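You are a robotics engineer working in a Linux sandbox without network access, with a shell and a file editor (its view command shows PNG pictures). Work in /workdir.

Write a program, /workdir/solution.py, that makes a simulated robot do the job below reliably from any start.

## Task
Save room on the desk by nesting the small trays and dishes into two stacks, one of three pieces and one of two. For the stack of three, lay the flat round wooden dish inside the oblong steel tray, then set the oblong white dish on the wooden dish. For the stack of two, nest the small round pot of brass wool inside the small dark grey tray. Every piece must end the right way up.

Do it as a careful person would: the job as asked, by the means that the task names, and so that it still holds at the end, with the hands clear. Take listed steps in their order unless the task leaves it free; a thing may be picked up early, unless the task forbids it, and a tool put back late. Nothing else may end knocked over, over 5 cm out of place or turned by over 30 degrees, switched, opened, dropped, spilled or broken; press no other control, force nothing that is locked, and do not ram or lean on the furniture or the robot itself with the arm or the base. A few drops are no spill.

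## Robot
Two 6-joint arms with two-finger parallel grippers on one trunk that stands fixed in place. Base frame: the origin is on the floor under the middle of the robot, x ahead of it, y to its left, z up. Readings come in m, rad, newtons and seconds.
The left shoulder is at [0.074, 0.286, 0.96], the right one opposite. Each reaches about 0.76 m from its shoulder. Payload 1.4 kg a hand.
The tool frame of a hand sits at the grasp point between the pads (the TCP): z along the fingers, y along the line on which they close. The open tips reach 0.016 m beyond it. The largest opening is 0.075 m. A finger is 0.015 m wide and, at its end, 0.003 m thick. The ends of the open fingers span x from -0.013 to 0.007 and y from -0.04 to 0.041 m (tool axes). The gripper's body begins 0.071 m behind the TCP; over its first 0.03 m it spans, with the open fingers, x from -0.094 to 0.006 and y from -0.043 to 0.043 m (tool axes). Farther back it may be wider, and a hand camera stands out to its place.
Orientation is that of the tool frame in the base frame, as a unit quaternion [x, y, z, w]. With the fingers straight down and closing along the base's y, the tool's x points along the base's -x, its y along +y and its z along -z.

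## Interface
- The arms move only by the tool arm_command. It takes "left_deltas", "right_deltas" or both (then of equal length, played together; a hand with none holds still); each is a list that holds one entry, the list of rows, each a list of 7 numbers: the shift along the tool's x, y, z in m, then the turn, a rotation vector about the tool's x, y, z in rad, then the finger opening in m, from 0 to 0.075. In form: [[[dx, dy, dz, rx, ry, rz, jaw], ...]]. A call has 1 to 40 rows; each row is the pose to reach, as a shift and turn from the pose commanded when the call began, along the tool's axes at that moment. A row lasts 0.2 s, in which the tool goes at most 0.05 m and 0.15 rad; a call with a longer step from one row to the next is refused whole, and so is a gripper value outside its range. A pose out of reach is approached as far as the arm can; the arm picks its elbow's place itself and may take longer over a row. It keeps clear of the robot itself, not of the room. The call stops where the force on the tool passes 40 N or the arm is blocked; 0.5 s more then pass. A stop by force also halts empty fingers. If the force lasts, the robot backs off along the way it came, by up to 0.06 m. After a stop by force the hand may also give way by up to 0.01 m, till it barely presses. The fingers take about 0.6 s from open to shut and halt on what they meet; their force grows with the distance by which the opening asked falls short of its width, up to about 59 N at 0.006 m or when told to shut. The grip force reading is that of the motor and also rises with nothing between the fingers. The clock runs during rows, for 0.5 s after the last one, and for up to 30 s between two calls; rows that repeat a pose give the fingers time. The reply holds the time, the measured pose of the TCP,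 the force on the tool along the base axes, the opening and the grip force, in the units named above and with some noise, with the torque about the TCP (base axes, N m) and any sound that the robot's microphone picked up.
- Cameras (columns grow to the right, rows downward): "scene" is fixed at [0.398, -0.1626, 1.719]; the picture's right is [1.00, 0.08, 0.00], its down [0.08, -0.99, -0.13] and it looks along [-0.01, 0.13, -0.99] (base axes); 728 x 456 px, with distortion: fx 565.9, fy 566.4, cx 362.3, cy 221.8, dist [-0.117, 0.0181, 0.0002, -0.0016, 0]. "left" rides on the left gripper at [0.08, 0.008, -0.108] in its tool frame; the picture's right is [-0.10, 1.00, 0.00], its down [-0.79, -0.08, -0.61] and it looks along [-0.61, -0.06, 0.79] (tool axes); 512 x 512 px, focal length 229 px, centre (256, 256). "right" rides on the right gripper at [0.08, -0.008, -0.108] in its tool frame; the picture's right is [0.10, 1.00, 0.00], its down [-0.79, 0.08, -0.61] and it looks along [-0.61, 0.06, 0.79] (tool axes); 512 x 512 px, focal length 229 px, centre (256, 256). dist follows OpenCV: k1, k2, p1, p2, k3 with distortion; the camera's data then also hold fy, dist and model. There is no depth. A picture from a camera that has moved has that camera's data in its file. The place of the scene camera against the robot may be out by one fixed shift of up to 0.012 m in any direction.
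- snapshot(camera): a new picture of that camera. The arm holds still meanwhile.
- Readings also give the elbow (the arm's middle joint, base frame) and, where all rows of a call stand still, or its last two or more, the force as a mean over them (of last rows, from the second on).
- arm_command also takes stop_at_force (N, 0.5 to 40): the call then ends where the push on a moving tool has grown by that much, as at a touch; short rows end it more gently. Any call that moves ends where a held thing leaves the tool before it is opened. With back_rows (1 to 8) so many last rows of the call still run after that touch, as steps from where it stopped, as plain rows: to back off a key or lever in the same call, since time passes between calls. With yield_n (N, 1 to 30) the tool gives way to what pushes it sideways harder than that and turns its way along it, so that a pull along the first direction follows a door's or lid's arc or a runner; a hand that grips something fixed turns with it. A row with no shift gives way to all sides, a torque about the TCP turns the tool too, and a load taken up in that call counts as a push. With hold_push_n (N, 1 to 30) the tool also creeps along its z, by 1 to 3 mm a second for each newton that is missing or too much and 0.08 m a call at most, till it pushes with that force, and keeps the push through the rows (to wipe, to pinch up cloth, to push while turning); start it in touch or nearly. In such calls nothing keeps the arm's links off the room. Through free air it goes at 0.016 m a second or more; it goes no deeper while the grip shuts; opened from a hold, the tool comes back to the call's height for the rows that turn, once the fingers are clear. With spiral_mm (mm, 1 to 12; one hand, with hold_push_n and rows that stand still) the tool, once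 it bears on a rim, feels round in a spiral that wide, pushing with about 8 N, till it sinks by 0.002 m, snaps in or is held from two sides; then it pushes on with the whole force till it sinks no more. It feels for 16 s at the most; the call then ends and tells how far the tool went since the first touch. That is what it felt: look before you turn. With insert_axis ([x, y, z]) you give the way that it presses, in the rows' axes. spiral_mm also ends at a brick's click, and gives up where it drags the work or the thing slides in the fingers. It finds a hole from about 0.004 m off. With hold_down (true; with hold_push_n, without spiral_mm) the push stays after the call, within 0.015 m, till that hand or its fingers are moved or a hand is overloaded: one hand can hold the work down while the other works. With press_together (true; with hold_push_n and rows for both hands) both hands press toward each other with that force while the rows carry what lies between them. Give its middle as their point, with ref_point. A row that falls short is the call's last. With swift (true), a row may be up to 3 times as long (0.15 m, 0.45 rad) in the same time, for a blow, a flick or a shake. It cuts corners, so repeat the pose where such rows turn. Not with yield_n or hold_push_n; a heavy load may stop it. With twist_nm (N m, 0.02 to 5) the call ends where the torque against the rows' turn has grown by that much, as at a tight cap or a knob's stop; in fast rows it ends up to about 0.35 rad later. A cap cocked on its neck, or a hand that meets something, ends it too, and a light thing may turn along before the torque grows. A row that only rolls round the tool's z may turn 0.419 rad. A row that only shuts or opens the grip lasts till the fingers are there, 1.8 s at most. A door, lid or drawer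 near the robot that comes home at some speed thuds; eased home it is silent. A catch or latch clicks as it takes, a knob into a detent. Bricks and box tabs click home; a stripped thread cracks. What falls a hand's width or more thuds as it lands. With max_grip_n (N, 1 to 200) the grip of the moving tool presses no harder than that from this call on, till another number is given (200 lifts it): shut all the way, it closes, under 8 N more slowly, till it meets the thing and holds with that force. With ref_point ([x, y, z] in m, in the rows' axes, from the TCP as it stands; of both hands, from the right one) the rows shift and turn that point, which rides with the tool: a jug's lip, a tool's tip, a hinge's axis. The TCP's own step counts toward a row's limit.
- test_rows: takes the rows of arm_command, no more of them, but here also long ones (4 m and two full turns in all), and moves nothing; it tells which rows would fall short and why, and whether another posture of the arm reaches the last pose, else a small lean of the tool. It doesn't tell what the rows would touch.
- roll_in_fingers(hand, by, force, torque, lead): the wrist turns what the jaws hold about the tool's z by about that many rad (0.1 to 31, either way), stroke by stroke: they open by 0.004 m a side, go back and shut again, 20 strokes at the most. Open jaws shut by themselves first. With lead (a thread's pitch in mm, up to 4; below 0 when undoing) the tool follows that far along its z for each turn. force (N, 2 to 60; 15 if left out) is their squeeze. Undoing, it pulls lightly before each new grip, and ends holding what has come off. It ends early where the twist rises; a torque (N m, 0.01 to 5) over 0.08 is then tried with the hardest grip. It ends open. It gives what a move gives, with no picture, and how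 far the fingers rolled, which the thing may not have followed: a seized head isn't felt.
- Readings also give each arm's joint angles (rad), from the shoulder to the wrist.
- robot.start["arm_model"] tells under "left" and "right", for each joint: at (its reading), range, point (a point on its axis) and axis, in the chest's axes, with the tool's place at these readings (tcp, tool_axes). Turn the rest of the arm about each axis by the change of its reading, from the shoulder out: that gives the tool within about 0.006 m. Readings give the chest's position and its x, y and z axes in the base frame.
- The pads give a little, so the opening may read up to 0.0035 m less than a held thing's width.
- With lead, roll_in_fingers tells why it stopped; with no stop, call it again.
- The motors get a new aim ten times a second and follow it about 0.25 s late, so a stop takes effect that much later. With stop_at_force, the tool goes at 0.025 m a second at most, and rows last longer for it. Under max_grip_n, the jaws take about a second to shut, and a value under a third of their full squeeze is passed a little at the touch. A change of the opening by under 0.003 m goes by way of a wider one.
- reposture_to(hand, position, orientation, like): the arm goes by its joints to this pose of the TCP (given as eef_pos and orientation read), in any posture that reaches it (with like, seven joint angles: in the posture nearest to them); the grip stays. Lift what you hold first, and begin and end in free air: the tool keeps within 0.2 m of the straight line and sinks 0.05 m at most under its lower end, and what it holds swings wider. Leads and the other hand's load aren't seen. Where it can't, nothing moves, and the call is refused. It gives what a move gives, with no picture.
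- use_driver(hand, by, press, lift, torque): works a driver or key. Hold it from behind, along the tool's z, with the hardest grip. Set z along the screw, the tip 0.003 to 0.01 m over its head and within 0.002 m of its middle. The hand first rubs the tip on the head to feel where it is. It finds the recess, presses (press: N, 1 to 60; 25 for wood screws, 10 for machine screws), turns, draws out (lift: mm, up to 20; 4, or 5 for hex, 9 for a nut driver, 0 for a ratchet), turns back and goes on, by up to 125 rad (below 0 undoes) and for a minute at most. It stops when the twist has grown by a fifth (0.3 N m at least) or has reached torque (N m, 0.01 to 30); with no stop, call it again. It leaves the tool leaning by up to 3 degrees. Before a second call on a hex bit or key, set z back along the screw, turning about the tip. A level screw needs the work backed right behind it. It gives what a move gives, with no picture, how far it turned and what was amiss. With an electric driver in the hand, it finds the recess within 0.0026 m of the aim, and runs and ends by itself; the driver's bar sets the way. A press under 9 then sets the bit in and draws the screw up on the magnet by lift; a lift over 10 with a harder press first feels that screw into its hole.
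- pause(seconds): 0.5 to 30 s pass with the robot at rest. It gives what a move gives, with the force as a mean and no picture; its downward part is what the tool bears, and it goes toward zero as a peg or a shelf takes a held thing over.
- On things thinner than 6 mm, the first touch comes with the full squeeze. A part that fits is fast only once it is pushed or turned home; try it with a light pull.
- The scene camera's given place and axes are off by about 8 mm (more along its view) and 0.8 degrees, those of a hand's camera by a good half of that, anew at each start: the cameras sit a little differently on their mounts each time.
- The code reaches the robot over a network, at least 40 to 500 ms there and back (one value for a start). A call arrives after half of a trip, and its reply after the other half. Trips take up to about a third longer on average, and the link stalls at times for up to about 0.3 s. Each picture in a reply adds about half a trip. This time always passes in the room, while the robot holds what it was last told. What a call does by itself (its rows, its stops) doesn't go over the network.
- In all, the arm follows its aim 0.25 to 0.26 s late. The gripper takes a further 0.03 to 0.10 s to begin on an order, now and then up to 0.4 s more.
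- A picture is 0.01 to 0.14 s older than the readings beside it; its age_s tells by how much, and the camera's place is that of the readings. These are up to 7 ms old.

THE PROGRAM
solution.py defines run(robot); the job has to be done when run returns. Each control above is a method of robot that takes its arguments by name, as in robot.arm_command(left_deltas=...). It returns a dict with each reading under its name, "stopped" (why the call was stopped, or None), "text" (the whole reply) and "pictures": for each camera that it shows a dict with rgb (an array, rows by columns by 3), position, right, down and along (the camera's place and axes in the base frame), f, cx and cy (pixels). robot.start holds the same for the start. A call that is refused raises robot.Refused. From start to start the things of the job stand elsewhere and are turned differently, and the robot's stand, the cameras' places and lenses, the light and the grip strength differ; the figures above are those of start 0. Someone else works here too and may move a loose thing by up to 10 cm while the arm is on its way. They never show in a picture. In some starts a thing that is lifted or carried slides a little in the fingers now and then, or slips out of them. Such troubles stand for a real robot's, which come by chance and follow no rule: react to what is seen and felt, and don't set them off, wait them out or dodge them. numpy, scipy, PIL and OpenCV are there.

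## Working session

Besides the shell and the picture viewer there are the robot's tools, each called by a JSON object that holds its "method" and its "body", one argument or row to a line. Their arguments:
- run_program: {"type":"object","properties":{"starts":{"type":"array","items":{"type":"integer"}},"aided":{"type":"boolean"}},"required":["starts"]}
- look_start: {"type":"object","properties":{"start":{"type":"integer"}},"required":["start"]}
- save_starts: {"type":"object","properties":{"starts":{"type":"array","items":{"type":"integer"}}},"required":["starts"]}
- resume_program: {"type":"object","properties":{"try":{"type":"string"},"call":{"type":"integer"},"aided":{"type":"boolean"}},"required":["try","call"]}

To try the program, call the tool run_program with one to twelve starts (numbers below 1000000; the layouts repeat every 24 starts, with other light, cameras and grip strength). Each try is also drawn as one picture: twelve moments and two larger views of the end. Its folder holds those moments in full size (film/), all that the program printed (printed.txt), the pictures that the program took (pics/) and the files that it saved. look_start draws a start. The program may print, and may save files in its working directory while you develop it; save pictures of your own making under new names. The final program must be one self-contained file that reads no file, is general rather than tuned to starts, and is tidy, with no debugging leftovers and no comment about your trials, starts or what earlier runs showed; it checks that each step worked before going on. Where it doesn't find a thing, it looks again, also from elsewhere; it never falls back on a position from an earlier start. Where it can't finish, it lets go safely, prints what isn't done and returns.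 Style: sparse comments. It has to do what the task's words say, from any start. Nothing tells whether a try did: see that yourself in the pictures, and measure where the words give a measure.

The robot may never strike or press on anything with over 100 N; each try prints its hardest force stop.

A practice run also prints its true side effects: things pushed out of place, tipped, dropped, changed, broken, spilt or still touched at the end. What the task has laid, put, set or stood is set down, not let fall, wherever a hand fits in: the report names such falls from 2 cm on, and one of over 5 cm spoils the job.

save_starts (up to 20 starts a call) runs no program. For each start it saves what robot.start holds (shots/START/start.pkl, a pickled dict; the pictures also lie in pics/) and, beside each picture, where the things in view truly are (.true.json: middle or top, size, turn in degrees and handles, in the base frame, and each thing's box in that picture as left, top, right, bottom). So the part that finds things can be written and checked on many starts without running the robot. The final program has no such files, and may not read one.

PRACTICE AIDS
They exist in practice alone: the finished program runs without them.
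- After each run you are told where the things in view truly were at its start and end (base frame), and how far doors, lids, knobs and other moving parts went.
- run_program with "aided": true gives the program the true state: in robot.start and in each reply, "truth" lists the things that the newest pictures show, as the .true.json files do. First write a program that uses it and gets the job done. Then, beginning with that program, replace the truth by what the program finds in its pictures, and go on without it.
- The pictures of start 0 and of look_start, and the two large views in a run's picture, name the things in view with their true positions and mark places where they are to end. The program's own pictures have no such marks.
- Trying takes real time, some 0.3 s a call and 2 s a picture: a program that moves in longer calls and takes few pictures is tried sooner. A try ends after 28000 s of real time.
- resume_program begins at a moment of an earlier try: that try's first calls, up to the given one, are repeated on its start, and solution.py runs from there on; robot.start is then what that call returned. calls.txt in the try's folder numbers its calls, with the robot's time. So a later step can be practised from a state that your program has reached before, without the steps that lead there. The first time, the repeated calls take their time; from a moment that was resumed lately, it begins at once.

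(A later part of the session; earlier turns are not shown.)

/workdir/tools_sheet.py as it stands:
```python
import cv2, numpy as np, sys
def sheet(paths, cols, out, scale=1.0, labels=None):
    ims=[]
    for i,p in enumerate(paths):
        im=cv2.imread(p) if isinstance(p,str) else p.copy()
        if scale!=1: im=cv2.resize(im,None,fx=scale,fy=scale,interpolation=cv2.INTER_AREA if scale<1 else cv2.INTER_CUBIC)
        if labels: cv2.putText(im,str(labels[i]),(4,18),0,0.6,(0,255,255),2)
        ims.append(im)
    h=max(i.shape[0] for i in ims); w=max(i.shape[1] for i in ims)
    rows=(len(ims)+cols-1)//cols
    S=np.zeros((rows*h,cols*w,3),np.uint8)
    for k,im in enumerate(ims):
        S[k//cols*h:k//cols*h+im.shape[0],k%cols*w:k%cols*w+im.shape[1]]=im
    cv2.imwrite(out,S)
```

```bash
cd /workdir; cat parts/p4_job.py; cat exp/dev.py; cat exp/x1.py
```

```text
STEPS = (("wood", "steel", 0.003), ("white", "steel", 0.010), ("pot", "grey", 0.003))  # piece, tray, height in it
TIP_HEIGHT = {"wood": -0.002, "white": 0.006, "pot": 0.008}
CARRY = 0.034
PARKED = {"left": Pose([0.3, 0.42, 1.0], hand_axes(0.3, 0)), "right": Pose([0.3, -0.45, 0.98], hand_axes(-0.3, 0))}

Plan = namedtuple("Plan", "arm grip turn")


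def grip_on(kind, yaw, tilt, wall=0):
    """A piece's pose in the tool frame: round ones are held across, the white dish by one long wall."""
    axes, s = hand_axes(yaw, tilt), SHAPES[kind]
    p = [0, wall * (s.width - s.wall) / 2, 0] - axes @ PAD
    p[2] = TIP_HEIGHT[kind] - (TIPS @ axes.T)[:, 2].min()
    return Pose(p, axes).inverse()


def backed(pose, distance):
    """Drawn back, half along the fingers and half upward."""
    return Pose(pose.p + distance * (UP - pose.R[:, 2]) / 2, pose.R)


class Job:
    def __init__(self, robot):
        self.robot = robot
        self.arms = {side: Arm(robot, side) for side in PARKED}
        self.tracker = Tracker(robot, self.arms)

    def park(self, arm):
        if np.linalg.norm(arm.pose.p - PARKED[arm.side].p) > 0.05:
            arm.move(PARKED[arm.side], step=0.045)

    def survey(self):
        for arm in self.arms.values():
            self.park(arm)
        return self.tracker.look("scene", SHAPES)

    def seat(self, tray, height, turn):
        pose = self.tracker.pose(tray)
        return upright(*pose.p[:2], DESK + height, pose.yaw + turn)

    def crowding(self, tool, opening, kinds):
        """How far the fingers and the camera come within a safe margin of these pieces' walls."""
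        edge = np.array([np.add(a, np.subtract(b, a) * t) for a, b, _ in FINGER_EDGES for t in (0, 0.25, 0.5, 0.75)])
        points = tool.place(np.vstack(both_fingers(edge, opening) + [[[0.1, y, -0.095] for y in (-0.03, 0, 0.03)]]))
        worst = 0.0
        for kind in kinds:
            x, y, z = self.tracker.pose(kind).inverse().place(points).T
            s = SHAPES[kind]
            gap = np.maximum(np.abs(outline_distance(kind, x, y) + s.wall / 2) - s.wall / 2, z - s.height)
            worst = max(worst, 0.008 - gap.min())
        return worst

    def strain(self, arm, tool):
        """A cost for reaching down to a pose; infinite where the arm can't."""
        costs = []
        for pose in (tool, tool.raised(0.05)):
            q = arm.joints_for(pose)
            if q is None or pose.place(np.array([0.11, 0, -0.11]))[0] < 0.2:
                return np.inf
            room = np.minimum(q - arm.limits[:, 0], arm.limits[:, 1] - q).min()
            costs.append(ramp(q[2], 0.8, 0.35) + ramp(room, 0.25, 0) + 0.1 * abs(q[5]) + 0.2 * abs(q[4] - np.pi / 2))
        return max(costs)

    def plans(self, kind, tray, height):
        """The ways to take a piece and to put it in its tray, easiest first."""
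        piece, found = self.tracker.pose(kind), []
        others = [other for other in self.tracker.poses if other != kind]
        for arm in self.arms.values():
            def bearing(pose):
                return np.arctan2(*(pose.p - arm.points[0])[1::-1]) - pose.yaw

            for tilt in np.radians([-15, 0, 8, 15, 22, 28, 34, 40, 46]):
                if is_round(kind):
                    swings = np.radians([0, -15, 15, -35, 35, -60, 60])
                    families = [([bearing(piece) + swing for swing in swings], 0)]
                else:
                    families = [([yaw], wall) for yaw in (0, np.pi) for wall in (-1, 1)]
                for yaws, wall in families:
                    def pick_cost(yaw):
                        tool = piece @ grip_on(kind, yaw, tilt, wall).inverse()
                        return self.strain(arm, tool) + 200 * self.crowding(tool, self.jaw_for(kind), others)

                    cost, yaw = min((pick_cost(yaw), yaw) for yaw in yaws)
                    if cost == np.inf:
                        continue
                    grip = grip_on(kind, yaw, tilt, wall)
                    turns = bearing(self.tracker.pose(tray)) + swings - yaw if is_round(kind) else (0, np.pi)
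                    for turn in turns:
                        tool = self.seat(tray, height, turn) @ grip.inverse()
                        tight = self.crowding(tool, SHAPES[kind].width, [tray]) if is_round(kind) else 0
                        total = cost + self.strain(arm, tool) + 60 * tight + 1.5 * abs(tilt) + 2 * tilt ** 2
                        found.append((total, Plan(arm, grip, turn)))
        return sorted((option for option in found if option[0] < np.inf), key=lambda option: option[0])

    @staticmethod
    def jaw_for(kind):
        return OPEN if is_round(kind) else 0.03

    def see(self, arm, *kinds):
        seen = self.tracker.look(arm.side, kinds)
        for kind in kinds:
            if kind not in seen:
                raise Setback(f"the {SHAPES[kind].name} is not in sight")

    def approach(self, kind, plan):
        """Bring the open fingers to their grip; False if the piece is moved meanwhile."""
        arm, planned = plan.arm, self.tracker.pose(kind)

        def grasp():
            return self.tracker.pose(kind) @ plan.grip.inverse()

        def still_there():
            self.see(arm, kind)
            change = planned.twist_to(self.tracker.pose(kind))
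            return np.linalg.norm(change[:3]) < 0.015 and (is_round(kind) or abs(change[5]) < 0.1)

        for distance, arm.jaw in ((0.15, OPEN), (0.08, OPEN), (0.035, self.jaw_for(kind))):
            arm.move(backed(grasp(), distance))
            if not still_there():
                return False
        for _ in range(4):
            arm.settle(backed(grasp(), 0.02), sideways=0.002)
            arm.descend(grasp())
            if not still_there():
                return False
            miss = arm.pose.twist_to(grasp())
            across = miss[:3] @ arm.pose.R[:, 1]
            if abs(across) < 0.004 and np.linalg.norm(miss[:2] - across * arm.pose.R[:2, 1]) < 0.003 and miss[2] > -0.003:
                return True
        raise Setback(f"the fingers do not get round the {SHAPES[kind].name}")

    def pick(self, kind, tray, height):
        for _ in range(4):
            plan = self.plans(kind, tray, height)[0][1]
            arm = plan.arm
            if self.approach(kind, plan):
                break
            arm.move(backed(arm.pose, 0.08))
            self.see(arm, kind)
        arm.set_jaw(0.0)
        arm.held, arm.grip = kind, arm.pose.inverse() @ self.tracker.pose(kind)
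        arm.move(arm.pose.raised(CARRY), step=0.015)
        self.see(arm, kind)
        return plan

    def let_go(self, arm):
        kind = arm.held
        self.tracker.put(kind, self.tracker.pose(kind), Tracker.LOOSE / 2)
        arm.held = None
        arm.set_jaw(arm.opening + 0.008)
        arm.move(arm.pose.raised(0.035), step=0.015)
        arm.jaw = OPEN
        arm.move(backed(arm.pose, 0.05))

    def place(self, kind, tray, height, plan):
        arm = plan.arm

        def tool(above):
            return self.seat(tray, height, plan.turn).raised(above) @ arm.grip.inverse()

        arm.move(tool(CARRY - height))
        self.see(arm, kind, tray)
        arm.settle(tool(SHAPES[tray].height + 0.006 - height))
        self.see(arm, kind, tray)
        arm.settle(tool(SHAPES[tray].height + 0.003 - height), sideways=0.0007)
        arm.move(tool(-0.001), step=0.006, free=False)
        self.tracker.look(arm.side)
        self.let_go(arm)
        self.tracker.look(arm.side)


def run(robot):
    job = Job(robot)
    for kind, tray, height in STEPS:
        job.survey()
        plan = job.pick(kind, tray, height)
        job.place(kind, tray, height, plan)
    job.survey()


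# ---- development wrapper ----
import pickle, os, time, traceback
NAMES={'wood':'small wooden dish','steel':'steel rod tray','white':'weighing dish','pot':'brass wool tip cleaner','grey':'small grey tray'}
DEV=dict(n=0,calls=[],truth={},quality={},view=None,rgb=None,last=None)
def say(*a): print('%3d'%DEV['n'],*a,file=open('say.txt','a'))
def mm(v): return '('+','.join('%.1f'%(x*1e3) for x in v)+')'
def dg(v): return '('+','.join('%.1f'%np.degrees(x) for x in v)+')'
class Recorder:
    def __init__(s,robot): s.robot=robot; s.start=robot.start; s.Refused=robot.Refused; s.note(robot.start)
    def note(s,r):
        if r.get('pictures'): DEV['truth']={k:t for t in r.get('truth',[]) for k,n in NAMES.items() if t['name']==n}
    def __getattr__(s,name):
        def call(**kw):
            r=getattr(s.robot,name)(**kw); DEV['n']+=1; DEV['calls'].append((name,kw,r)); s.note(r)
            if name=='snapshot': DEV['rgb']=r['pictures'][kw['camera']]['rgb']
            if name=='arm_command':
                DEV['last']=r
                if r['stopped']: say('STOPPED',r['stopped'])
                for k in r:
                    if 'sound' in k or 'short' in k or 'hear' in k: say('NOTE',k,r[k])
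            return r
        return call
def _wrap(cls,name,after=None,before=None):
    f=getattr(cls,name)
    def g(*a,**k):
        if before: before(*a,**k)
        r=f(*a,**k)
        if after: after(r,*a,**k)
        return r
    setattr(cls,name,g)
def _moved(r,arm,target,*a,**k):
    m=target.twist_to(arm.pose); L=DEV['last']
    say('  move',arm.side[0],'to',mm(target.p-UP*DESK),'err',mm(m[:3]),dg(m[3:]),'F',L[arm.side+'_force'],'open %.1f'%(arm.opening*1e3),'' if k.get('free',True) else 'contact')
_wrap(Arm,'move',_moved)
_wrap(Arm,'set_jaw',lambda r,arm,o,*a,**k: say('  jaw',arm.side[0],'%.1f'%(o*1e3),'-> %.1f'%(arm.opening*1e3),DEV['last'][arm.side+'_finger_force'],'F',DEV['last'][arm.side+'_force'],'z %.1f'%((arm.pose.p[2]-DESK)*1e3)))
_wrap(Tracker,'view',lambda r,*a: (DEV.update(view=r),DEV['quality'].clear()))
_wrap(Tracker,'absorb',lambda r,tr,c,v,res: DEV['quality'].update(res.quality))
def _looked(seen,tr,camera,wanted=(),*a,**kw):
    v=DEV['view']; im=(255*(DEV['rgb'][...,::-1]/255.)**0.7).astype('uint8'); im=cv2.resize(im,None,fx=2,fy=2,interpolation=cv2.INTER_CUBIC)
    for k in tr.poses:
        P=outline(k,tr.pose(k),v.pose.p)[0]
        if ((P-v.pose.p)@v.pose.R[:,2]).min()>0.02:
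            for u in (v.project(P)+0.5)*2-0.5:
                if np.abs(u).max()<3000: cv2.circle(im,np.round(u).astype(int),1,(0,255,0) if k in seen else (0,0,255),-1)
    cv2.imwrite('v%03d_%s.jpg'%(DEV['n'],camera[0]),im)
    out=[]
    for k in SHAPES:
        t=DEV['truth'].get(k)
        if k in seen and (k in wanted or tr.holder(k) or tr.pose(k).p[2]>DESK+0.001):
            p=tr.pose(k); s='%s q%.2f z%.1f l%.1f'%(k,DEV['quality'].get(k,0),(p.p[2]-DESK)*1e3,np.degrees(p.lean))
            if t: s+=' e'+mm(p.place(UP*SHAPES[k].height/2)-t['centre'])+('' if is_round(k) else '%.1f'%np.degrees(wrap(p.yaw-np.radians(t['yaw']),np.pi)))+' T%s'%t['tilt']
            if tr.holder(k): s+=' grip'+mm(tr.holder(k).grip.p)
            out.append(s)
        elif k in seen: out.append(k)
        elif k in wanted: out.append(k+' MISSING')
    say('look',camera[0],'|'.join(out))
def _pre(tr,camera,wanted=(),*a,**kw):
    P=lambda p: None if p is None else (p.p.copy(),p.R.copy())
    DEV.setdefault('looks',[]).append(dict(n=DEV['n']+1,camera=camera,wanted=list(wanted),cov=tr.cov.copy(),scene=tr.scene_error.copy(),poses={k:P(p) for k,p in tr.poses.items()},
        arms={s:dict(q=x.q,opening=x.opening,held=x.held,error=x.error.copy(),reading=P(x.reading),grip=P(x.grip),mount=P(x.mount)) for s,x in tr.arms.items()}))
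_wrap(Tracker,'look',_looked,_pre)
_run=run
def run(robot):
    try: _run(Recorder(robot))
    except Exception: say(traceback.format_exc()); print(traceback.format_exc()[-300:])
    finally: pickle.dump(dict(start=robot.start,calls=DEV['calls'],looks=DEV.get('looks')),open('rec.pkl','wb'))


def run(robot):
    job = Job(robot)
    for kind, tray, height in STEPS:
        job.survey()
        plan = job.pick(kind, tray, height)
        if kind != "white":
            job.place(kind, tray, height, plan); continue
        arm = plan.arm; tr = job.tracker
        near = np.sign(arm.grip.inverse().R[0, 0] * -1) * -1 if False else np.sign(arm.grip.inverse().place(np.array([0.08, 0, -0.108]))[0])
        wall = np.sign(arm.grip.inverse().p[1])
        frozen = None
        def tool(x, y, z, dip=0.0):
            end = Pose([near * 0.0625, 0, 0], np.eye(3))
            return (frozen or job.seat(tray, 0, plan.turn)) @ end @ Pose([near * x, wall * y, z], rot([0, near * dip, 0])) @ end.inverse() @ arm.grip.inverse()
        def go(*a, **k):
            arm.move(tool(*a), **k); tr.look(arm.side, [kind, tray]); rel()
        def rel():
            r = job.seat(tray, 0, plan.turn).inverse() @ tr.pose(kind); T = DEV['truth']
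            say('   REL low end', mm((r.place(np.array([near * 0.0625, 0, 0])) - [near * 0.0625, 0, 0]) * [near, wall, 1]), dg(rotvec(r.R) * [wall, near, 1]), *[(T[k]['centre'], T[k]['tilt'], T[k]['foot_top_z']) for k in ('steel', 'white') if k in T])
        go(0, 0.075, 0.034)
        go(-0.012, 0, 0.028, 0.11)
        go(-0.006, 0, 0.023, 0.11, step=0.005)
        go(-0.006, 0, 0.013, 0.11, step=0.005)
        frozen = job.seat(tray, 0, plan.turn)
        go(0.002, 0, 0.013, 0.11, step=0.003)
        go(0.004, 0, 0.013, 0.08, step=0.003, free=False)
        go(0.0055, 0, 0.014, 0.055, step=0.003, free=False)
        go(0.007, 0, 0.014, 0.04, step=0.003, free=False)
        go(0.0085, 0, 0.014, 0.02, step=0.003, free=False)
        go(0.0085, 0, 0.012, 0.0, step=0.003, free=False)
        go(0.0085, 0, 0.006, 0.0, step=0.003, free=False)
        job.let_go(arm); tr.look(arm.side, [kind, tray]); rel()
        break
```

```bash
cd /workdir; ls runs; cat exp/lib.py exp/rp.py tl.sh vs.py; ls runs/013*; W=200 ./tl.sh 013 | tail -70
```

```text
003_start0
004_start1
004_start16
004_start2
004_start22
004_start4
004_start6
005_start0
006_start0
006_start1
007_start0
008_start3
009_start3
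010_start3
011_start3
012_start3
013_start3
import sys,json,pickle,glob,time,os; sys.path.insert(0,'.')
from tools_sheet import sheet
for f in sorted(glob.glob('parts/p*.py')): exec(compile(open(f).read(),f,'exec'))
np.set_printoptions(precision=3,suppress=True,linewidth=200)
NAMES={'wood':'small wooden dish','steel':'steel rod tray','white':'weighing dish','pot':'brass wool tip cleaner','grey':'small grey tray'}
def truth_of(things):
    T={t['name']:t for t in things}
    return {k:np.array([*T[n]['centre'][:2],np.radians(T[n]['yaw'])]) for k,n in NAMES.items() if n in T}
class Fake:
    def __init__(s,start): s.start=start
# replay looks: rp.py run first last [code]
exec(open('exp/lib.py').read())
Q={}; TW=[]
_abs=Tracker.absorb
def absorb(s,c,v,r): Q.update(r.quality); TW.append(r.twist[:6]); _abs(s,c,v,r)
Tracker.absorb=absorb
D=pickle.load(open(glob.glob('runs/'+sys.argv[1]+'*/rec.pkl')[0],'rb')); rb=Fake(D['start']); first,last=int(sys.argv[2]),int(sys.argv[3]); EXTRA=[]
if len(sys.argv)>4: exec(sys.argv[4])
arms={s:Arm(rb,s) for s in('left','right')}; tr=Tracker(rb,arms); started=False; ims=[]
for L in D['looks']:
    if not first<=L['n']<=last: continue
    if not started:
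        tr.cov=L['cov'].copy(); tr.scene_error=L['scene'].copy(); tr.poses={k:Pose(*p) for k,p in L['poses'].items()}
    for s,a in arms.items():
        x=L['arms'][s]
        if not started: a.error=x['error'].copy(); a.finger_edges=[0]*9
        a.q,a.opening,a.reading,a.mount=x['q'],x['opening'],Pose(*x['reading']),Pose(*D['looks'][-1]['arms'][s]['mount'])
        if a.held and not x['held']: k=a.held; a.held=None; tr.put(k,Pose(*L['poses'][k]),Tracker.LOOSE/2)
        if x['held'] and not a.held: a.held,a.grip=x['held'],Pose(*x['grip'])
    started=True; r=D['calls'][L['n']-1][2]; rb.snapshot=lambda camera: r; Q.clear(); TW.clear(); c=L['camera']; T={k:t for t in r.get('truth',[]) for k,n in NAMES.items() if t['name']==n}; t=time.time()
    before=arms[c].pose if c in arms else None
    seen=tr.look(c,L['wanted']+[k for k in EXTRA if k in tr.poses])
    def err(k): return '' if k not in T else '(%.1f,%.1f,%.1f%s)'%(*((tr.pose(k).place(UP*SHAPES[k].height/2)-T[k]['centre'])*1e3),'' if is_round(k) else ',%.1f'%np.degrees(wrap(tr.pose(k).yaw-np.radians(T[k]['yaw']),np.pi)))
    d=before.twist_to(arms[c].pose) if before else np.zeros(6)
    print(L['n'],c[0],'%.1fs'%(time.time()-t),(d[:3]*1e3).round(1),np.degrees(d[3:]).round(1),' '.join('%s %.2f%s'%(k[:2],Q[k],err(k)) for k in seen),'MISS' if set(L['wanted'])-set(seen) else '')
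for s,a in arms.items(): print(s,np.degrees(a.error[:6]).round(1),(a.error[6:9]*1e3).round(1),np.degrees(a.error[9:12]).round(1),(a.error[12:]*1e3).round(1))
#!/bin/sh
# tl.sh run from to
awk -v a=${2:-0} -v b=${3:-9999} '($1+0>=a && $1+0<=b) || $1 !~ /^[0-9]+$/' $(ls -d runs/$1* | tail -1)/say.txt | sed "s/'name': '[a-z ]*', //g; s/'size': \[[^]]*\], //g; s/, 'box': \[[^]]*\]//g; s/'//g; s/foot_top_z/z/g; s/centre: //g" | cut -c1-${W:-210}
import sys,glob,cv2
sys.path.insert(0,'.')
from tools_sheet import sheet
# usage: vs.py run n n n ... [-c x0,y0,x1,y1] [-k cols] [-s scale]
a=sys.argv[1:]; opt={'-c':'0,200,1024,800','-k':'2','-s':'0.6'}
for k in list(opt):
    if k in a: i=a.index(k); opt[k]=a[i+1]; del a[i:i+2]
x0,y0,x1,y1=map(int,opt['-c'].split(',')); ims=[];lab=[]; run=None
for n in a:
    if ':' in n: run,n=n.split(':')
    f=glob.glob(f'runs/{run}*/v{int(n):03d}_*.jpg')[0]; im=cv2.imread(f)
    ims.append(cv2.resize(im,(x1-x0,y1-y0),interpolation=cv2.INTER_AREA) if f.endswith('_s.jpg') else im[y0:y1,x0:x1]); lab.append(f[5:-4])
sheet(ims,int(opt['-k']),'viz/a.jpg',float(opt['-s']),lab)
calls.txt
film
film.png
pics
printed.txt
rec.pkl
say.txt
solution.py
v003_s.jpg
v005_r.jpg
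v007_r.jpg
v009_r.jpg
v016_r.jpg
v019_r.jpg
v021_r.jpg
v024_r.jpg
v028_r.jpg
v032_r.jpg
v034_s.jpg
v036_l.jpg
v038_l.jpg
v040_l.jpg
v043_l.jpg
v046_l.jpg
v048_l.jpg
v050_l.jpg
v052_l.jpg
v054_l.jpg
v056_l.jpg
v058_l.jpg
v060_l.jpg
v062_l.jpg
v064_l.jpg
v066_l.jpg
v068_l.jpg
v072_l.jpg
 15   move r to (525.2,-223.9,11.1) err (0.6,-0.2,5.4) (-0.0,-0.2,0.1) F [-0.9, 0.5, 3.8] open 75.2 contact
 16 look r wood q0.80 z0.1 l0.0 e(2.5,4.8,0.6) T0
 17   jaw r 0.0 -> 56.0 59.0 F [-0.8, -0.1, 2.8] z 16.7
 18   move r to (528.5,-224.2,50.7) err (-0.3,-0.9,-2.5) (-0.1,-0.0,-0.0) F [-0.5, 1.5, -1.9] open 56.0 
 19 look r wood q0.76 z32.5 l1.2 e(2.4,4.8,-0.0) T2 grip(3.3,0.3,15.3)|grey
 20   move r to (417.8,96.4,49.5) err (-1.6,1.6,2.0) (0.0,-0.0,-0.3) F [-5.0, -5.6, 0.4] open 56.0 
 21 look r wood q0.69 z31.7 l2.4 e(2.4,7.1,-0.8) T1 grip(2.2,-0.1,18.0)|steel q0.80 z0.1 l0.0 e(0.1,4.2,0.1)0.4 T0
 22   move r to (414.1,92.0,43.3) err (-3.4,-1.8,-4.8) (-0.6,0.6,0.0) F [3.4, 4.1, -1.5] open 56.0 
 23   move r to (414.1,92.0,43.3) err (0.4,0.7,0.5) (-0.1,0.1,0.1) F [-0.9, -0.2, -2.5] open 56.0 
 24 look r wood q0.74 z25.1 l0.5 e(2.8,6.5,-1.4) T2 grip(1.7,0.2,18.9)|steel q0.82 z0.1 l0.0 e(0.4,3.9,0.1)0.3 T0
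 25   move r to (414.2,90.9,41.0) err (0.4,-0.7,1.4) (0.1,-0.0,-0.0) F [-4.4, -3.4, 0.9] open 56.0 
 26   move r to (414.2,90.9,41.0) err (0.7,-0.0,0.5) (0.1,-0.2,-0.0) F [-1.0, -1.0, 0.5] open 56.0 
 27   move r to (414.2,90.9,20.0) err (1.3,2.0,2.1) (0.2,-0.4,0.1) F [-2.9, -2.9, 2.8] open 56.0 contact
 28 look r wood q0.79 z6.5 l2.2 e(1.6,6.6,0.0) T3 grip(1.4,0.1,17.2)|steel
 29   jaw r 64.0 -> 63.9 0.1 F [-0.7, -0.7, 2.3] z 23.4
 30   move r to (417.5,93.5,58.4) err (0.9,-0.9,-0.0) (0.2,-0.1,-0.1) F [-0.2, 0.7, -2.4] open 63.9 
 31   move r to (412.3,84.2,106.2) err (-1.1,-0.4,2.3) (0.2,-0.2,-0.0) F [0.5, -0.2, -0.8] open 75.0 
 32 look r wood q0.78 z3.4 l0.5 e(0.7,6.4,-0.1) T0|steel
 33   move r to (300.0,-450.0,230.0) err (-3.2,0.8,3.3) (-0.2,-0.1,-0.0) F [-3.4, 2.7, -2.2] open 75.0 
 34 look s wood q0.68 z5.0 l1.9 e(-0.2,5.4,1.5) T0|pot q0.92 z0.0 l0.0 e(0.3,5.8,0.0) T0|white q0.99 z0.0 l0.0 e(-1.5,5.1,0.0)0.3 T0|steel q0.88 z0.1 l0.1 e(-0.9,6.0,0.1)0.4 T0|grey q0.96 z-0.1 l0.0 e
 35   move l to (287.7,43.4,172.0) err (-1.1,-0.6,-4.3) (-0.6,0.5,0.4) F [-2.9, 2.7, -0.7] open 75.1 
 36 look l wood q0.80 z5.0 l1.8 e(1.3,6.4,1.5) T0|pot|white q0.91 z0.0 l0.0 e(0.2,6.3,0.0)0.2 T0|steel
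 37   move l to (289.4,44.7,102.0) err (-0.3,-1.4,2.0) (0.1,0.1,-0.2) F [-0.3, -0.3, 0.5] open 75.1 
 38 look l wood q0.80 z5.1 l1.7 e(1.7,6.1,1.6) T0|white q0.95 z0.0 l0.0 e(0.6,6.1,0.0)0.2 T0|steel
 39   move l to (289.9,44.6,57.0) err (1.8,-2.0,0.1) (-0.3,-0.0,0.0) F [-0.6, -0.4, 2.7] open 30.3 
 40 look l wood q0.87 z5.1 l1.8 e(1.7,6.1,1.6) T0|white q0.94 z0.0 l0.0 e(0.6,6.2,0.0)0.2 T0|steel
 41   move l to (289.8,44.6,42.0) err (0.3,-1.1,1.4) (-0.1,0.2,-0.3) F [-0.5, 0.4, 2.4] open 30.3 
 42   move l to (289.8,44.6,22.0) err (0.1,0.4,0.6) (-0.0,-0.3,-0.3) F [-1.0, 0.1, 2.1] open 30.3 contact
 43 look l wood q0.78 z5.1 l1.8 e(1.5,6.1,1.6) T0|white q0.85 z0.0 l0.0 e(0.5,6.2,0.0)0.2 T0
 44   jaw l 0.0 -> 1.9 58.7 F [0.3, 0.0, 1.5] z 21.1
 45   move l to (290.5,46.9,55.1) err (1.4,-1.5,-4.9) (0.1,0.1,0.0) F [0.8, -1.3, -1.6] open 1.9 
 46 look l wood q0.82 z5.1 l1.7 e(1.5,6.1,1.6) T0|white q0.90 z29.3 l0.5 e(-0.0,6.9,0.3)-0.4 T0 grip(-0.6,33.2,21.3)|steel
 47   move l to (342.1,21.3,55.2) err (-0.8,2.5,0.0) (0.1,0.1,0.0) F [-4.5, 3.2, -0.2] open 1.9 
 48 look l wood q0.73 z4.9 l1.8 e(2.3,6.0,1.4) T0|white q0.94 z33.6 l0.2 e(1.4,6.7,0.6)0.1 T1 grip(-0.5,33.3,21.3)|steel q0.94 z0.1 l0.1 e(1.4,6.8,0.1)-0.0 T0
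 48    REL low end (2.1,73.0,33.6) (0.2,0.0,0.2) ([0.418, 0.091, 0.76], 0, [0.75, 0.77]) ([0.365, 0.041, 0.79], 1, [0.783, 0.798])
 49   move l to (402.0,67.8,55.8) err (1.4,0.7,-2.5) (0.2,0.0,0.3) F [3.8, -4.0, -1.0] open 1.9 
 50 look l white q0.87 z32.5 l6.1 e(2.9,4.4,-2.5)0.1 T6 grip(-0.6,33.4,21.1)|steel q0.76 z0.1 l0.1 e(2.6,6.0,0.1)-0.2 T0
 50    REL low end (-11.7,-3.9,25.9) (-0.4,6.1,0.3) ([0.418, 0.091, 0.76], 0, [0.75, 0.77]) ([0.428, 0.088, 0.792], 6, [0.778, 0.807])
 51   move l to (398.8,71.4,50.5) err (-0.2,0.6,-2.0) (0.1,0.2,-0.0) F [8.3, -5.3, -1.0] open 1.9 
 52 look l white q0.95 z27.6 l6.1 e(2.6,5.2,-3.5)-0.1 T6 grip(-0.5,33.4,21.2)|steel q0.67 z0.1 l0.1 e(2.7,6.0,0.1)-0.2 T0
 52    REL low end (-4.5,-0.8,21.0) (-0.0,6.1,0.1) ([0.418, 0.091, 0.76], 0, [0.75, 0.77]) ([0.421, 0.09, 0.788], 6, [0.774, 0.802])
 53   move l to (398.9,71.3,40.7) err (-0.2,1.8,-1.6) (0.2,0.1,-0.2) F [-1.2, 0.6, 0.5] open 1.9 
 54 look l white q0.87 z18.5 l6.0 e(2.6,4.7,-3.5)-0.3 T6 grip(-0.6,33.2,21.1)|steel MISSING
 54    REL low end (-4.8,-0.6,12.0) (-0.2,6.0,-0.2) ([0.418, 0.091, 0.76], 0, [0.75, 0.77]) ([0.421, 0.09, 0.779], 6, [0.765, 0.793])
 55   move l to (393.3,77.2,40.7) err (3.4,-1.2,0.3) (-0.1,-0.3,0.0) F [3.4, -3.6, -2.3] open 1.9 
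 56 look l white q0.89 z20.3 l6.7 e(3.3,6.6,-2.7)-0.2 T7 grip(-0.6,33.3,21.2)|steel MISSING
 56    REL low end (-1.3,-0.9,13.0) (-0.2,6.7,0.0) ([0.417, 0.092, 0.76], 0, [0.75, 0.77]) ([0.418, 0.091, 0.78], 7, [0.766, 0.795])
 57   move l to (392.5,78.1,39.0) err (1.8,-0.7,-0.1) (0.0,0.1,-0.1) F [-4.2, 3.0, 0.3] open 1.9 contact
 58 look l white q0.94 z18.0 l4.6 e(3.5,6.3,-3.0)-0.3 T4 grip(-0.6,33.3,21.3)|steel MISSING
 58    REL low end (2.4,-0.1,13.0) (0.0,4.6,-0.1) ([0.416, 0.094, 0.76], 0, [0.75, 0.77]) ([0.415, 0.093, 0.778], 4, [0.765, 0.79])
 59   move l to (391.9,78.7,38.6) err (1.7,-1.4,0.9) (-0.3,-0.3,-0.2) F [-3.9, 4.4, -0.8] open 1.9 contact
 60 look l white q0.85 z18.5 l3.6 e(2.9,5.3,-2.5)-0.4 T4 grip(-0.6,33.3,21.2)|steel MISSING
 60    REL low end (3.0,0.2,14.5) (-0.0,3.6,-0.2) ([0.415, 0.094, 0.76], 0, [0.75, 0.77]) ([0.415, 0.094, 0.778], 4, [0.767, 0.789])
 61   move l to (391.1,79.5,37.7) err (2.2,-1.1,1.1) (-0.3,-0.2,-0.3) F [-0.8, -0.2, 1.1] open 1.9 contact
 62 look l white q0.82 z17.6 l2.7 e(2.6,5.4,-2.4)-0.4 T3 grip(-0.5,33.3,21.3)|steel MISSING
 62    REL low end (4.2,-0.5,14.7) (-0.2,2.7,-0.2) ([0.414, 0.095, 0.76], 0, [0.75, 0.77]) ([0.415, 0.095, 0.777], 3, [0.766, 0.787])
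 63   move l to (390.4,80.2,36.6) err (1.7,-0.8,1.4) (-0.3,-0.2,0.1) F [-3.2, 2.3, 0.5] open 1.9 contact
 64 look l white q0.87 z16.7 l1.5 e(2.7,5.5,-2.3)-0.2 T2 grip(-0.6,33.3,21.4)|steel MISSING
 64    REL low end (6.5,0.3,15.1) (0.0,1.5,0.0) ([0.413, 0.096, 0.76], 0, [0.75, 0.77]) ([0.413, 0.096, 0.776], 2, [0.767, 0.785])
 65   move l to (390.8,79.9,33.4) err (1.8,-1.7,6.0) (-0.3,-0.2,-0.2) F [-2.7, 3.3, 2.4] open 1.9 contact
 66 look l white q0.87 z18.0 l0.7 e(3.0,4.9,-2.0)-0.3 T1 grip(-0.6,33.3,21.5)|steel MISSING
 66    REL low end (6.0,0.5,17.3) (0.2,0.6,-0.1) ([0.413, 0.096, 0.76], 0, [0.75, 0.77]) ([0.413, 0.096, 0.777], 1, [0.769, 0.784])
 67   move l to (390.7,79.9,27.4) err (2.1,-1.9,11.5) (-0.6,-0.3,-0.0) F [-1.1, 1.2, 6.2] open 1.9 contact
 68 look l white q0.89 z17.6 l0.8 e(3.3,4.7,-2.4)-0.3 T1 grip(-0.6,33.2,21.5)|steel MISSING
 68    REL low end (5.6,0.3,16.7) (0.2,0.8,-0.1) ([0.413, 0.096, 0.76], 0, [0.75, 0.77]) ([0.413, 0.096, 0.777], 1, [0.769, 0.784])
 69   jaw l 9.9 -> 9.8 0.1 F [-0.4, 0.6, 4.5] z 33.7
 70   move l to (390.9,79.5,68.7) err (1.0,0.2,2.7) (-0.0,-0.1,-0.3) F [-0.1, -0.5, -3.1] open 9.8 
 71   move l to (392.0,79.6,121.4) err (1.8,-0.4,1.9) (0.0,-0.3,0.0) F [0.2, -0.6, -1.0] open 74.9 
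 72 look l white q0.84 z15.2 l3.7 e(2.9,5.2,1.1)0.2 T6|steel q0.47 z-0.0 l0.0 e(2.8,6.0,-0.0)0.3 T0
 72    REL low end (-1.2,0.6,11.3) (1.1,3.5,-0.1) ([0.413, 0.096, 0.76], 0, [0.75, 0.77]) ([0.413, 0.096, 0.771], 6, [0.757, 0.784])
```

```bash
cd /workdir; cat shots/3/pics/*scene*.true.json | head -c 3500; ls shots/3/pics
```

```text
{"time_s": 0.0, "things": [{"name": "small wooden dish", "centre": [0.527, -0.228, 0.753], "size": [0.058, 0.058, 0.007], "yaw": -22.0, "tilt": 0, "foot_top_z": [0.75, 0.757], "box": [410, 351, 444, 385]}, {"name": "steel rod tray", "centre": [0.417, 0.092, 0.76], "size": [0.13, 0.085, 0.02], "yaw": -45.0, "tilt": 0, "foot_top_z": [0.75, 0.77], "box": [381, 149, 451, 217]}, {"name": "weighing dish", "centre": [0.312, 0.063, 0.757], "size": [0.125, 0.07, 0.014], "yaw": 137.0, "tilt": 0, "foot_top_z": [0.75, 0.764], "box": [320, 139, 385, 212]}, {"name": "brass wool tip cleaner", "centre": [0.4, -0.144, 0.76], "size": [0.056, 0.055, 0.02], "yaw": -75.0, "tilt": 0, "foot_top_z": [0.75, 0.77], "box": [352, 283, 385, 316]}, {"name": "small grey tray", "centre": [0.595, -0.132, 0.757], "size": [0.085, 0.075, 0.014], "yaw": -47.0, "tilt": 0, "foot_top_z": [0.75, 0.764], "box": [449, 292, 510, 355]}, {"name": "small copper square", "centre": [0.414, 0.315, 0.764], "size": [0.095, 0.095, 0.005], "yaw": -37.0, "tilt": 0, "foot_top_z": [0.762, 0.767], "box": [429, 33, 477, 96]}, {"name": "heatproof tile", "centre": [0.414, 0.315, 0.756], "size": [0.15, 0.15, 0.012], "yaw": -45.0, "tilt": 0, "foot_top_z": [0.75, 0.762], "box": [417, 18, 495, 106]}, {"name": "solder wire reel", "centre": [0.279, 0.357, 0.764], "size": [0.054, 0.053, 0.028], "yaw": -45.0, "tilt": 0, "foot_top_z": [0.75, 0.778], "box": [365, 15, 378, 27]}, {"name": "mobile phone", "centre":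 [0.598, 0.124, 0.754], "size": [0.07, 0.146, 0.008], "yaw": -52.0, "tilt": 0, "foot_top_z": [0.75, 0.758], "box": [470, 156, 555, 217]}, {"name": "rechargeable battery", "centre": [0.141, 0.353, 0.757], "size": [0.05, 0.014, 0.014], "yaw": -45.0, "tilt": 0, "foot_top_z": [0.75, 0.764], "box": [312, 17, 318, 26]}, {"name": "photos disc", "centre": [0.668, 0.018, 0.756], "size": [0.12, 0.12, 0.001], "yaw": -25.0, "tilt": 0, "foot_top_z": [0.755, 0.756], "box": [504, 220, 571, 286]}, {"name": "photos disc holder", "centre": [0.668, 0.018, 0.754], "size": [0.126, 0.126, 0.009], "yaw": -38.0, "tilt": 0, "foot_top_z": [0.75, 0.759], "box": [489, 206, 584, 302]}]}000_left.json
000_left.png
000_left.true.json
000_right.json
000_right.png
000_right.true.json
000_scene.json
000_scene.png
000_scene.true.json
```

```bash
cd /workdir; python vs.py 013:48 50 52 54 58 72 -c 0,100,1024,900 -k 3 -s 0.62; cat runs/013_start3/printed.txt | head -30
```

```text
(no output)
```

View /workdir/viz/a.jpg

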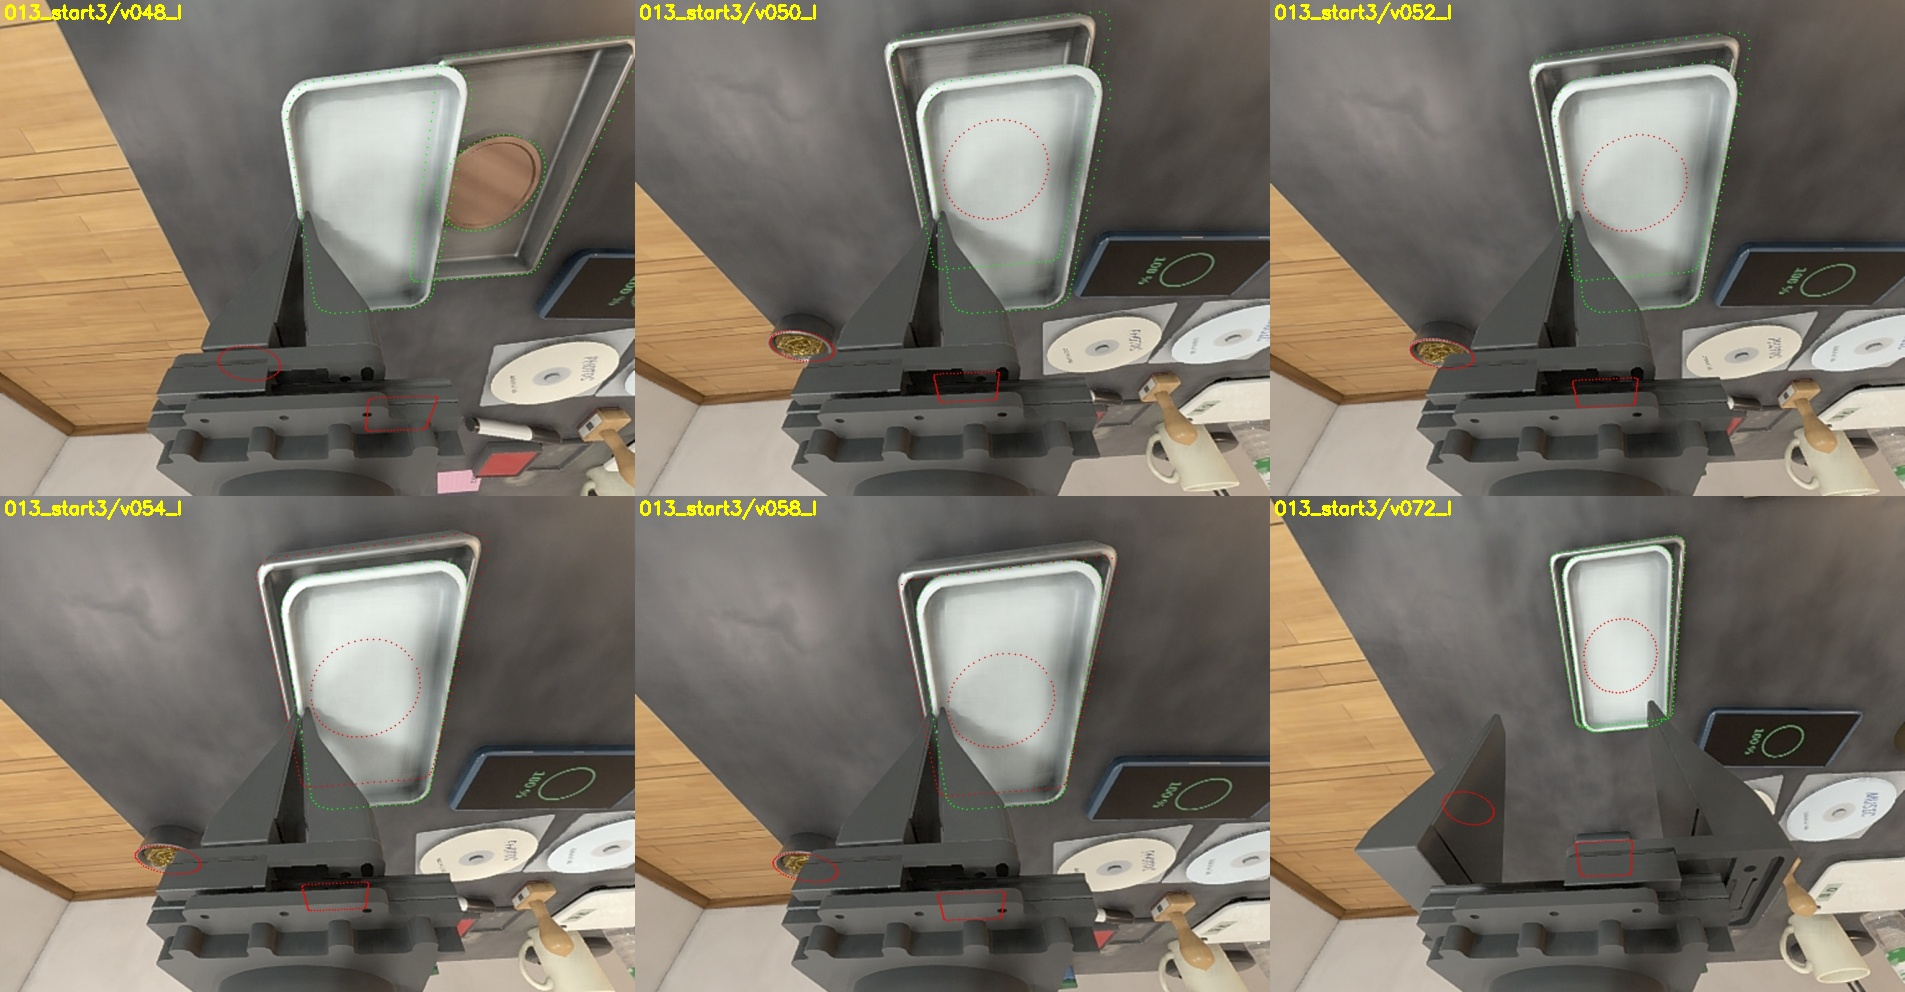

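```bash
cd /workdir; python exp/rp.py 013 36 72; echo; python exp/rp.py 013 46 72 "Tracker.DRIFT=variance([0]*12,[0.002]*3,[0.004]*3)"
```

```text
36 l 1.1s [ -6.7 -11.9  -1.2] [-6.2 -1.2 -0.1] wo 0.85(1.3,6.4,1.4) po 0.87(1.5,7.0,0.0) wh 0.91(0.2,6.3,0.0,0.2) st 0.95(0.5,7.0,0.0,0.3) 
38 l 0.2s [-1.9  0.1 -1.7] [-0.1  0.   0. ] wo 0.82(1.7,6.1,1.6) wh 0.95(0.6,6.1,0.0,0.2) st 0.92(0.9,6.7,0.1,0.3) 
40 l 0.2s [0.1 0.3 0.6] [-0.   0.1  0. ] wo 0.85(1.7,6.1,1.6) wh 0.94(0.6,6.2,0.0,0.2) st 0.96(0.9,6.8,0.0,0.2) 
43 l 0.2s [0.6 0.4 0.5] [-0.1  0.1  0.2] wo 0.76(1.5,6.1,1.6) wh 0.88(0.5,6.2,0.0,0.2) 
46 l 0.4s [-0.7 -0.7  0.3] [-0. -0.  0.] wo 0.87(1.5,6.1,1.6) wh 0.87(-0.0,6.9,0.3,-0.4) st 0.95(0.7,6.8,0.0,0.2) 
48 l 0.3s [ 1.2  0.5 -0.4] [-0.  -0.  -0.1] wo 0.78(2.3,6.0,1.4) wh 0.95(1.3,6.7,0.6,0.2) st 0.90(1.3,6.8,0.1,-0.0) 
50 l 0.3s [ 2.1  2.5 -0.3] [ 0.1 -0.2 -0.3] wh 0.84(2.6,5.5,-2.5,0.0) st 0.76(3.2,6.1,0.1,-0.3) 
52 l 0.7s [0.6 0.1 0.1] [ 0.1 -0.1  0.1] wh 0.94(3.1,5.4,-3.2,-0.2) st 0.64(3.2,6.0,0.1,-0.3) 
54 l 1.4s [-0.3 -0.4  0.1] [-0.  -0.   0.1] wh 0.90(3.0,5.0,-3.2,-0.4) MISS
56 l 1.1s [-0.6 -0.4  0.2] [-0.1 -0.1  0. ] wh 0.90(3.8,6.8,-2.5,-0.2) MISS
58 l 1.1s [-0.6 -0.4  0.2] [ 0. -0. -0.] wh 0.87(3.9,6.5,-2.7,-0.4) MISS
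60 l 1.1s [-0.4 -0.4  0.1] [-0.1 -0.1 -0. ] wh 0.92(3.3,5.5,-2.3,-0.5) MISS
62 l 1.0s [-0.3 -0.6  0.1] [ 0.  -0.1  0.1] wh 0.85(3.0,5.6,-2.1,-0.5) MISS
64 l 0.9s [-0.6 -0.8  0.2] [ 0.  -0.1 -0. ] wh 0.85(3.2,5.7,-2.0,-0.3) MISS
66 l 1.0s [-0.7 -0.3  0.1] [-0.1 -0.1  0.1] wh 0.87(3.4,5.1,-1.7,-0.4) MISS
68 l 1.0s [-0.6 -0.2  0.2] [-0.1 -0.1 -0.1] wh 0.89(3.8,4.9,-2.1,-0.4) MISS
72 l 1.1s [-0.4 -0.8  1. ] [-0.1 -0.   0.1] wh 0.85(3.1,5.2,1.2,0.0) st 0.47(3.2,6.1,-0.0,0.1) 
left [-0.3  0.5 -0.6 -1.7 -1.1 -0.3] [ 0.3 -0.8 -0.2] [ 0.9 -0.7  0.9] [ -5.6   0.5  -0.3 -54.8 -10.5   6.3]
right [-0.3 -0.1  0.5  0.   0.  -0.1] [ 0.1 -0.  -0.2] [ 0.  -0.4 -0.1] [  1.1  10.    0.2  -4.5 -19.5  20.3]

46 l 0.3s [-0.8 -0.8  0.5] [-0.1 -0.   0.1] wo 0.88(1.6,6.1,1.6) wh 0.90(-0.1,6.8,0.4,-0.4) st 0.93(0.7,6.8,0.0,0.2) 
48 l 0.3s [0.  0.6 0.4] [-0.1 -0.  -0. ] wo 0.76(1.8,6.1,1.5) wh 0.94(-0.0,6.8,1.5,0.3) st 0.97(0.9,6.8,0.0,0.1) 
50 l 0.3s [3.1 2.7 1.2] [ 0.1 -0.1 -0.1] wh 0.85(2.3,5.4,-0.1,0.3) st 0.81(1.6,6.3,0.0,0.1) 
52 l 0.4s [-0.9  1.4  0.5] [ 0.1 -0.1 -0.1] wh 0.97(1.3,6.7,-0.4,-0.1) st 0.74(1.6,6.3,0.0,0.1) 
54 l 0.7s [-0.8 -0.7  0.5] [-0. -0. -0.] wh 0.85(0.9,6.0,-0.1,-0.3) st 0.73(1.6,6.3,0.0,0.1) 
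56 l 1.7s [-0.6 -0.4  0.2] [-0.1 -0.1  0. ] wh 0.89(1.6,7.9,0.7,-0.2) MISS
58 l 1.2s [-0.6 -0.3  0.2] [ 0. -0. -0.] wh 0.87(1.8,7.6,0.5,-0.3) MISS
60 l 1.2s [-0.4 -0.4  0.1] [-0.1 -0.1 -0. ] wh 0.94(1.2,6.6,1.0,-0.4) MISS
62 l 1.2s [-0.3 -0.6  0.1] [ 0.  -0.1  0.1] wh 0.87(0.9,6.7,1.1,-0.4) MISS
64 l 1.2s [-0.6 -0.8  0.2] [ 0.  -0.1 -0. ] wh 0.84(1.1,6.8,1.3,-0.2) MISS
66 l 1.2s [-0.7 -0.3  0.1] [-0.1 -0.1  0.1] wh 0.85(1.3,6.2,1.7,-0.4) MISS
68 l 1.2s [-0.6 -0.2  0.2] [-0.1 -0.1 -0.1] wh 0.92(1.7,6.0,1.2,-0.4) MISS
72 l 2.1s [ 1.1 -1.8  0.3] [0.1 0.  0.1] wh 0.91(2.5,5.5,3.4,-0.0) MISS
left [ 0.4  0.4 -0.5 -1.3 -1.1 -0.2] [-0.  -0.7  0.1] [ 1.2 -0.8  0.7] [ -2.4   3.4   2.  -51.9 -17.1  15.5]
right [-0.  -0.1  0.4  0.  -0.  -0.1] [ 0.1  0.1 -0.2] [ 0.1 -0.4 -0.2] [  1.3   8.4   0.1  -4.7 -19.8  21.7]
```

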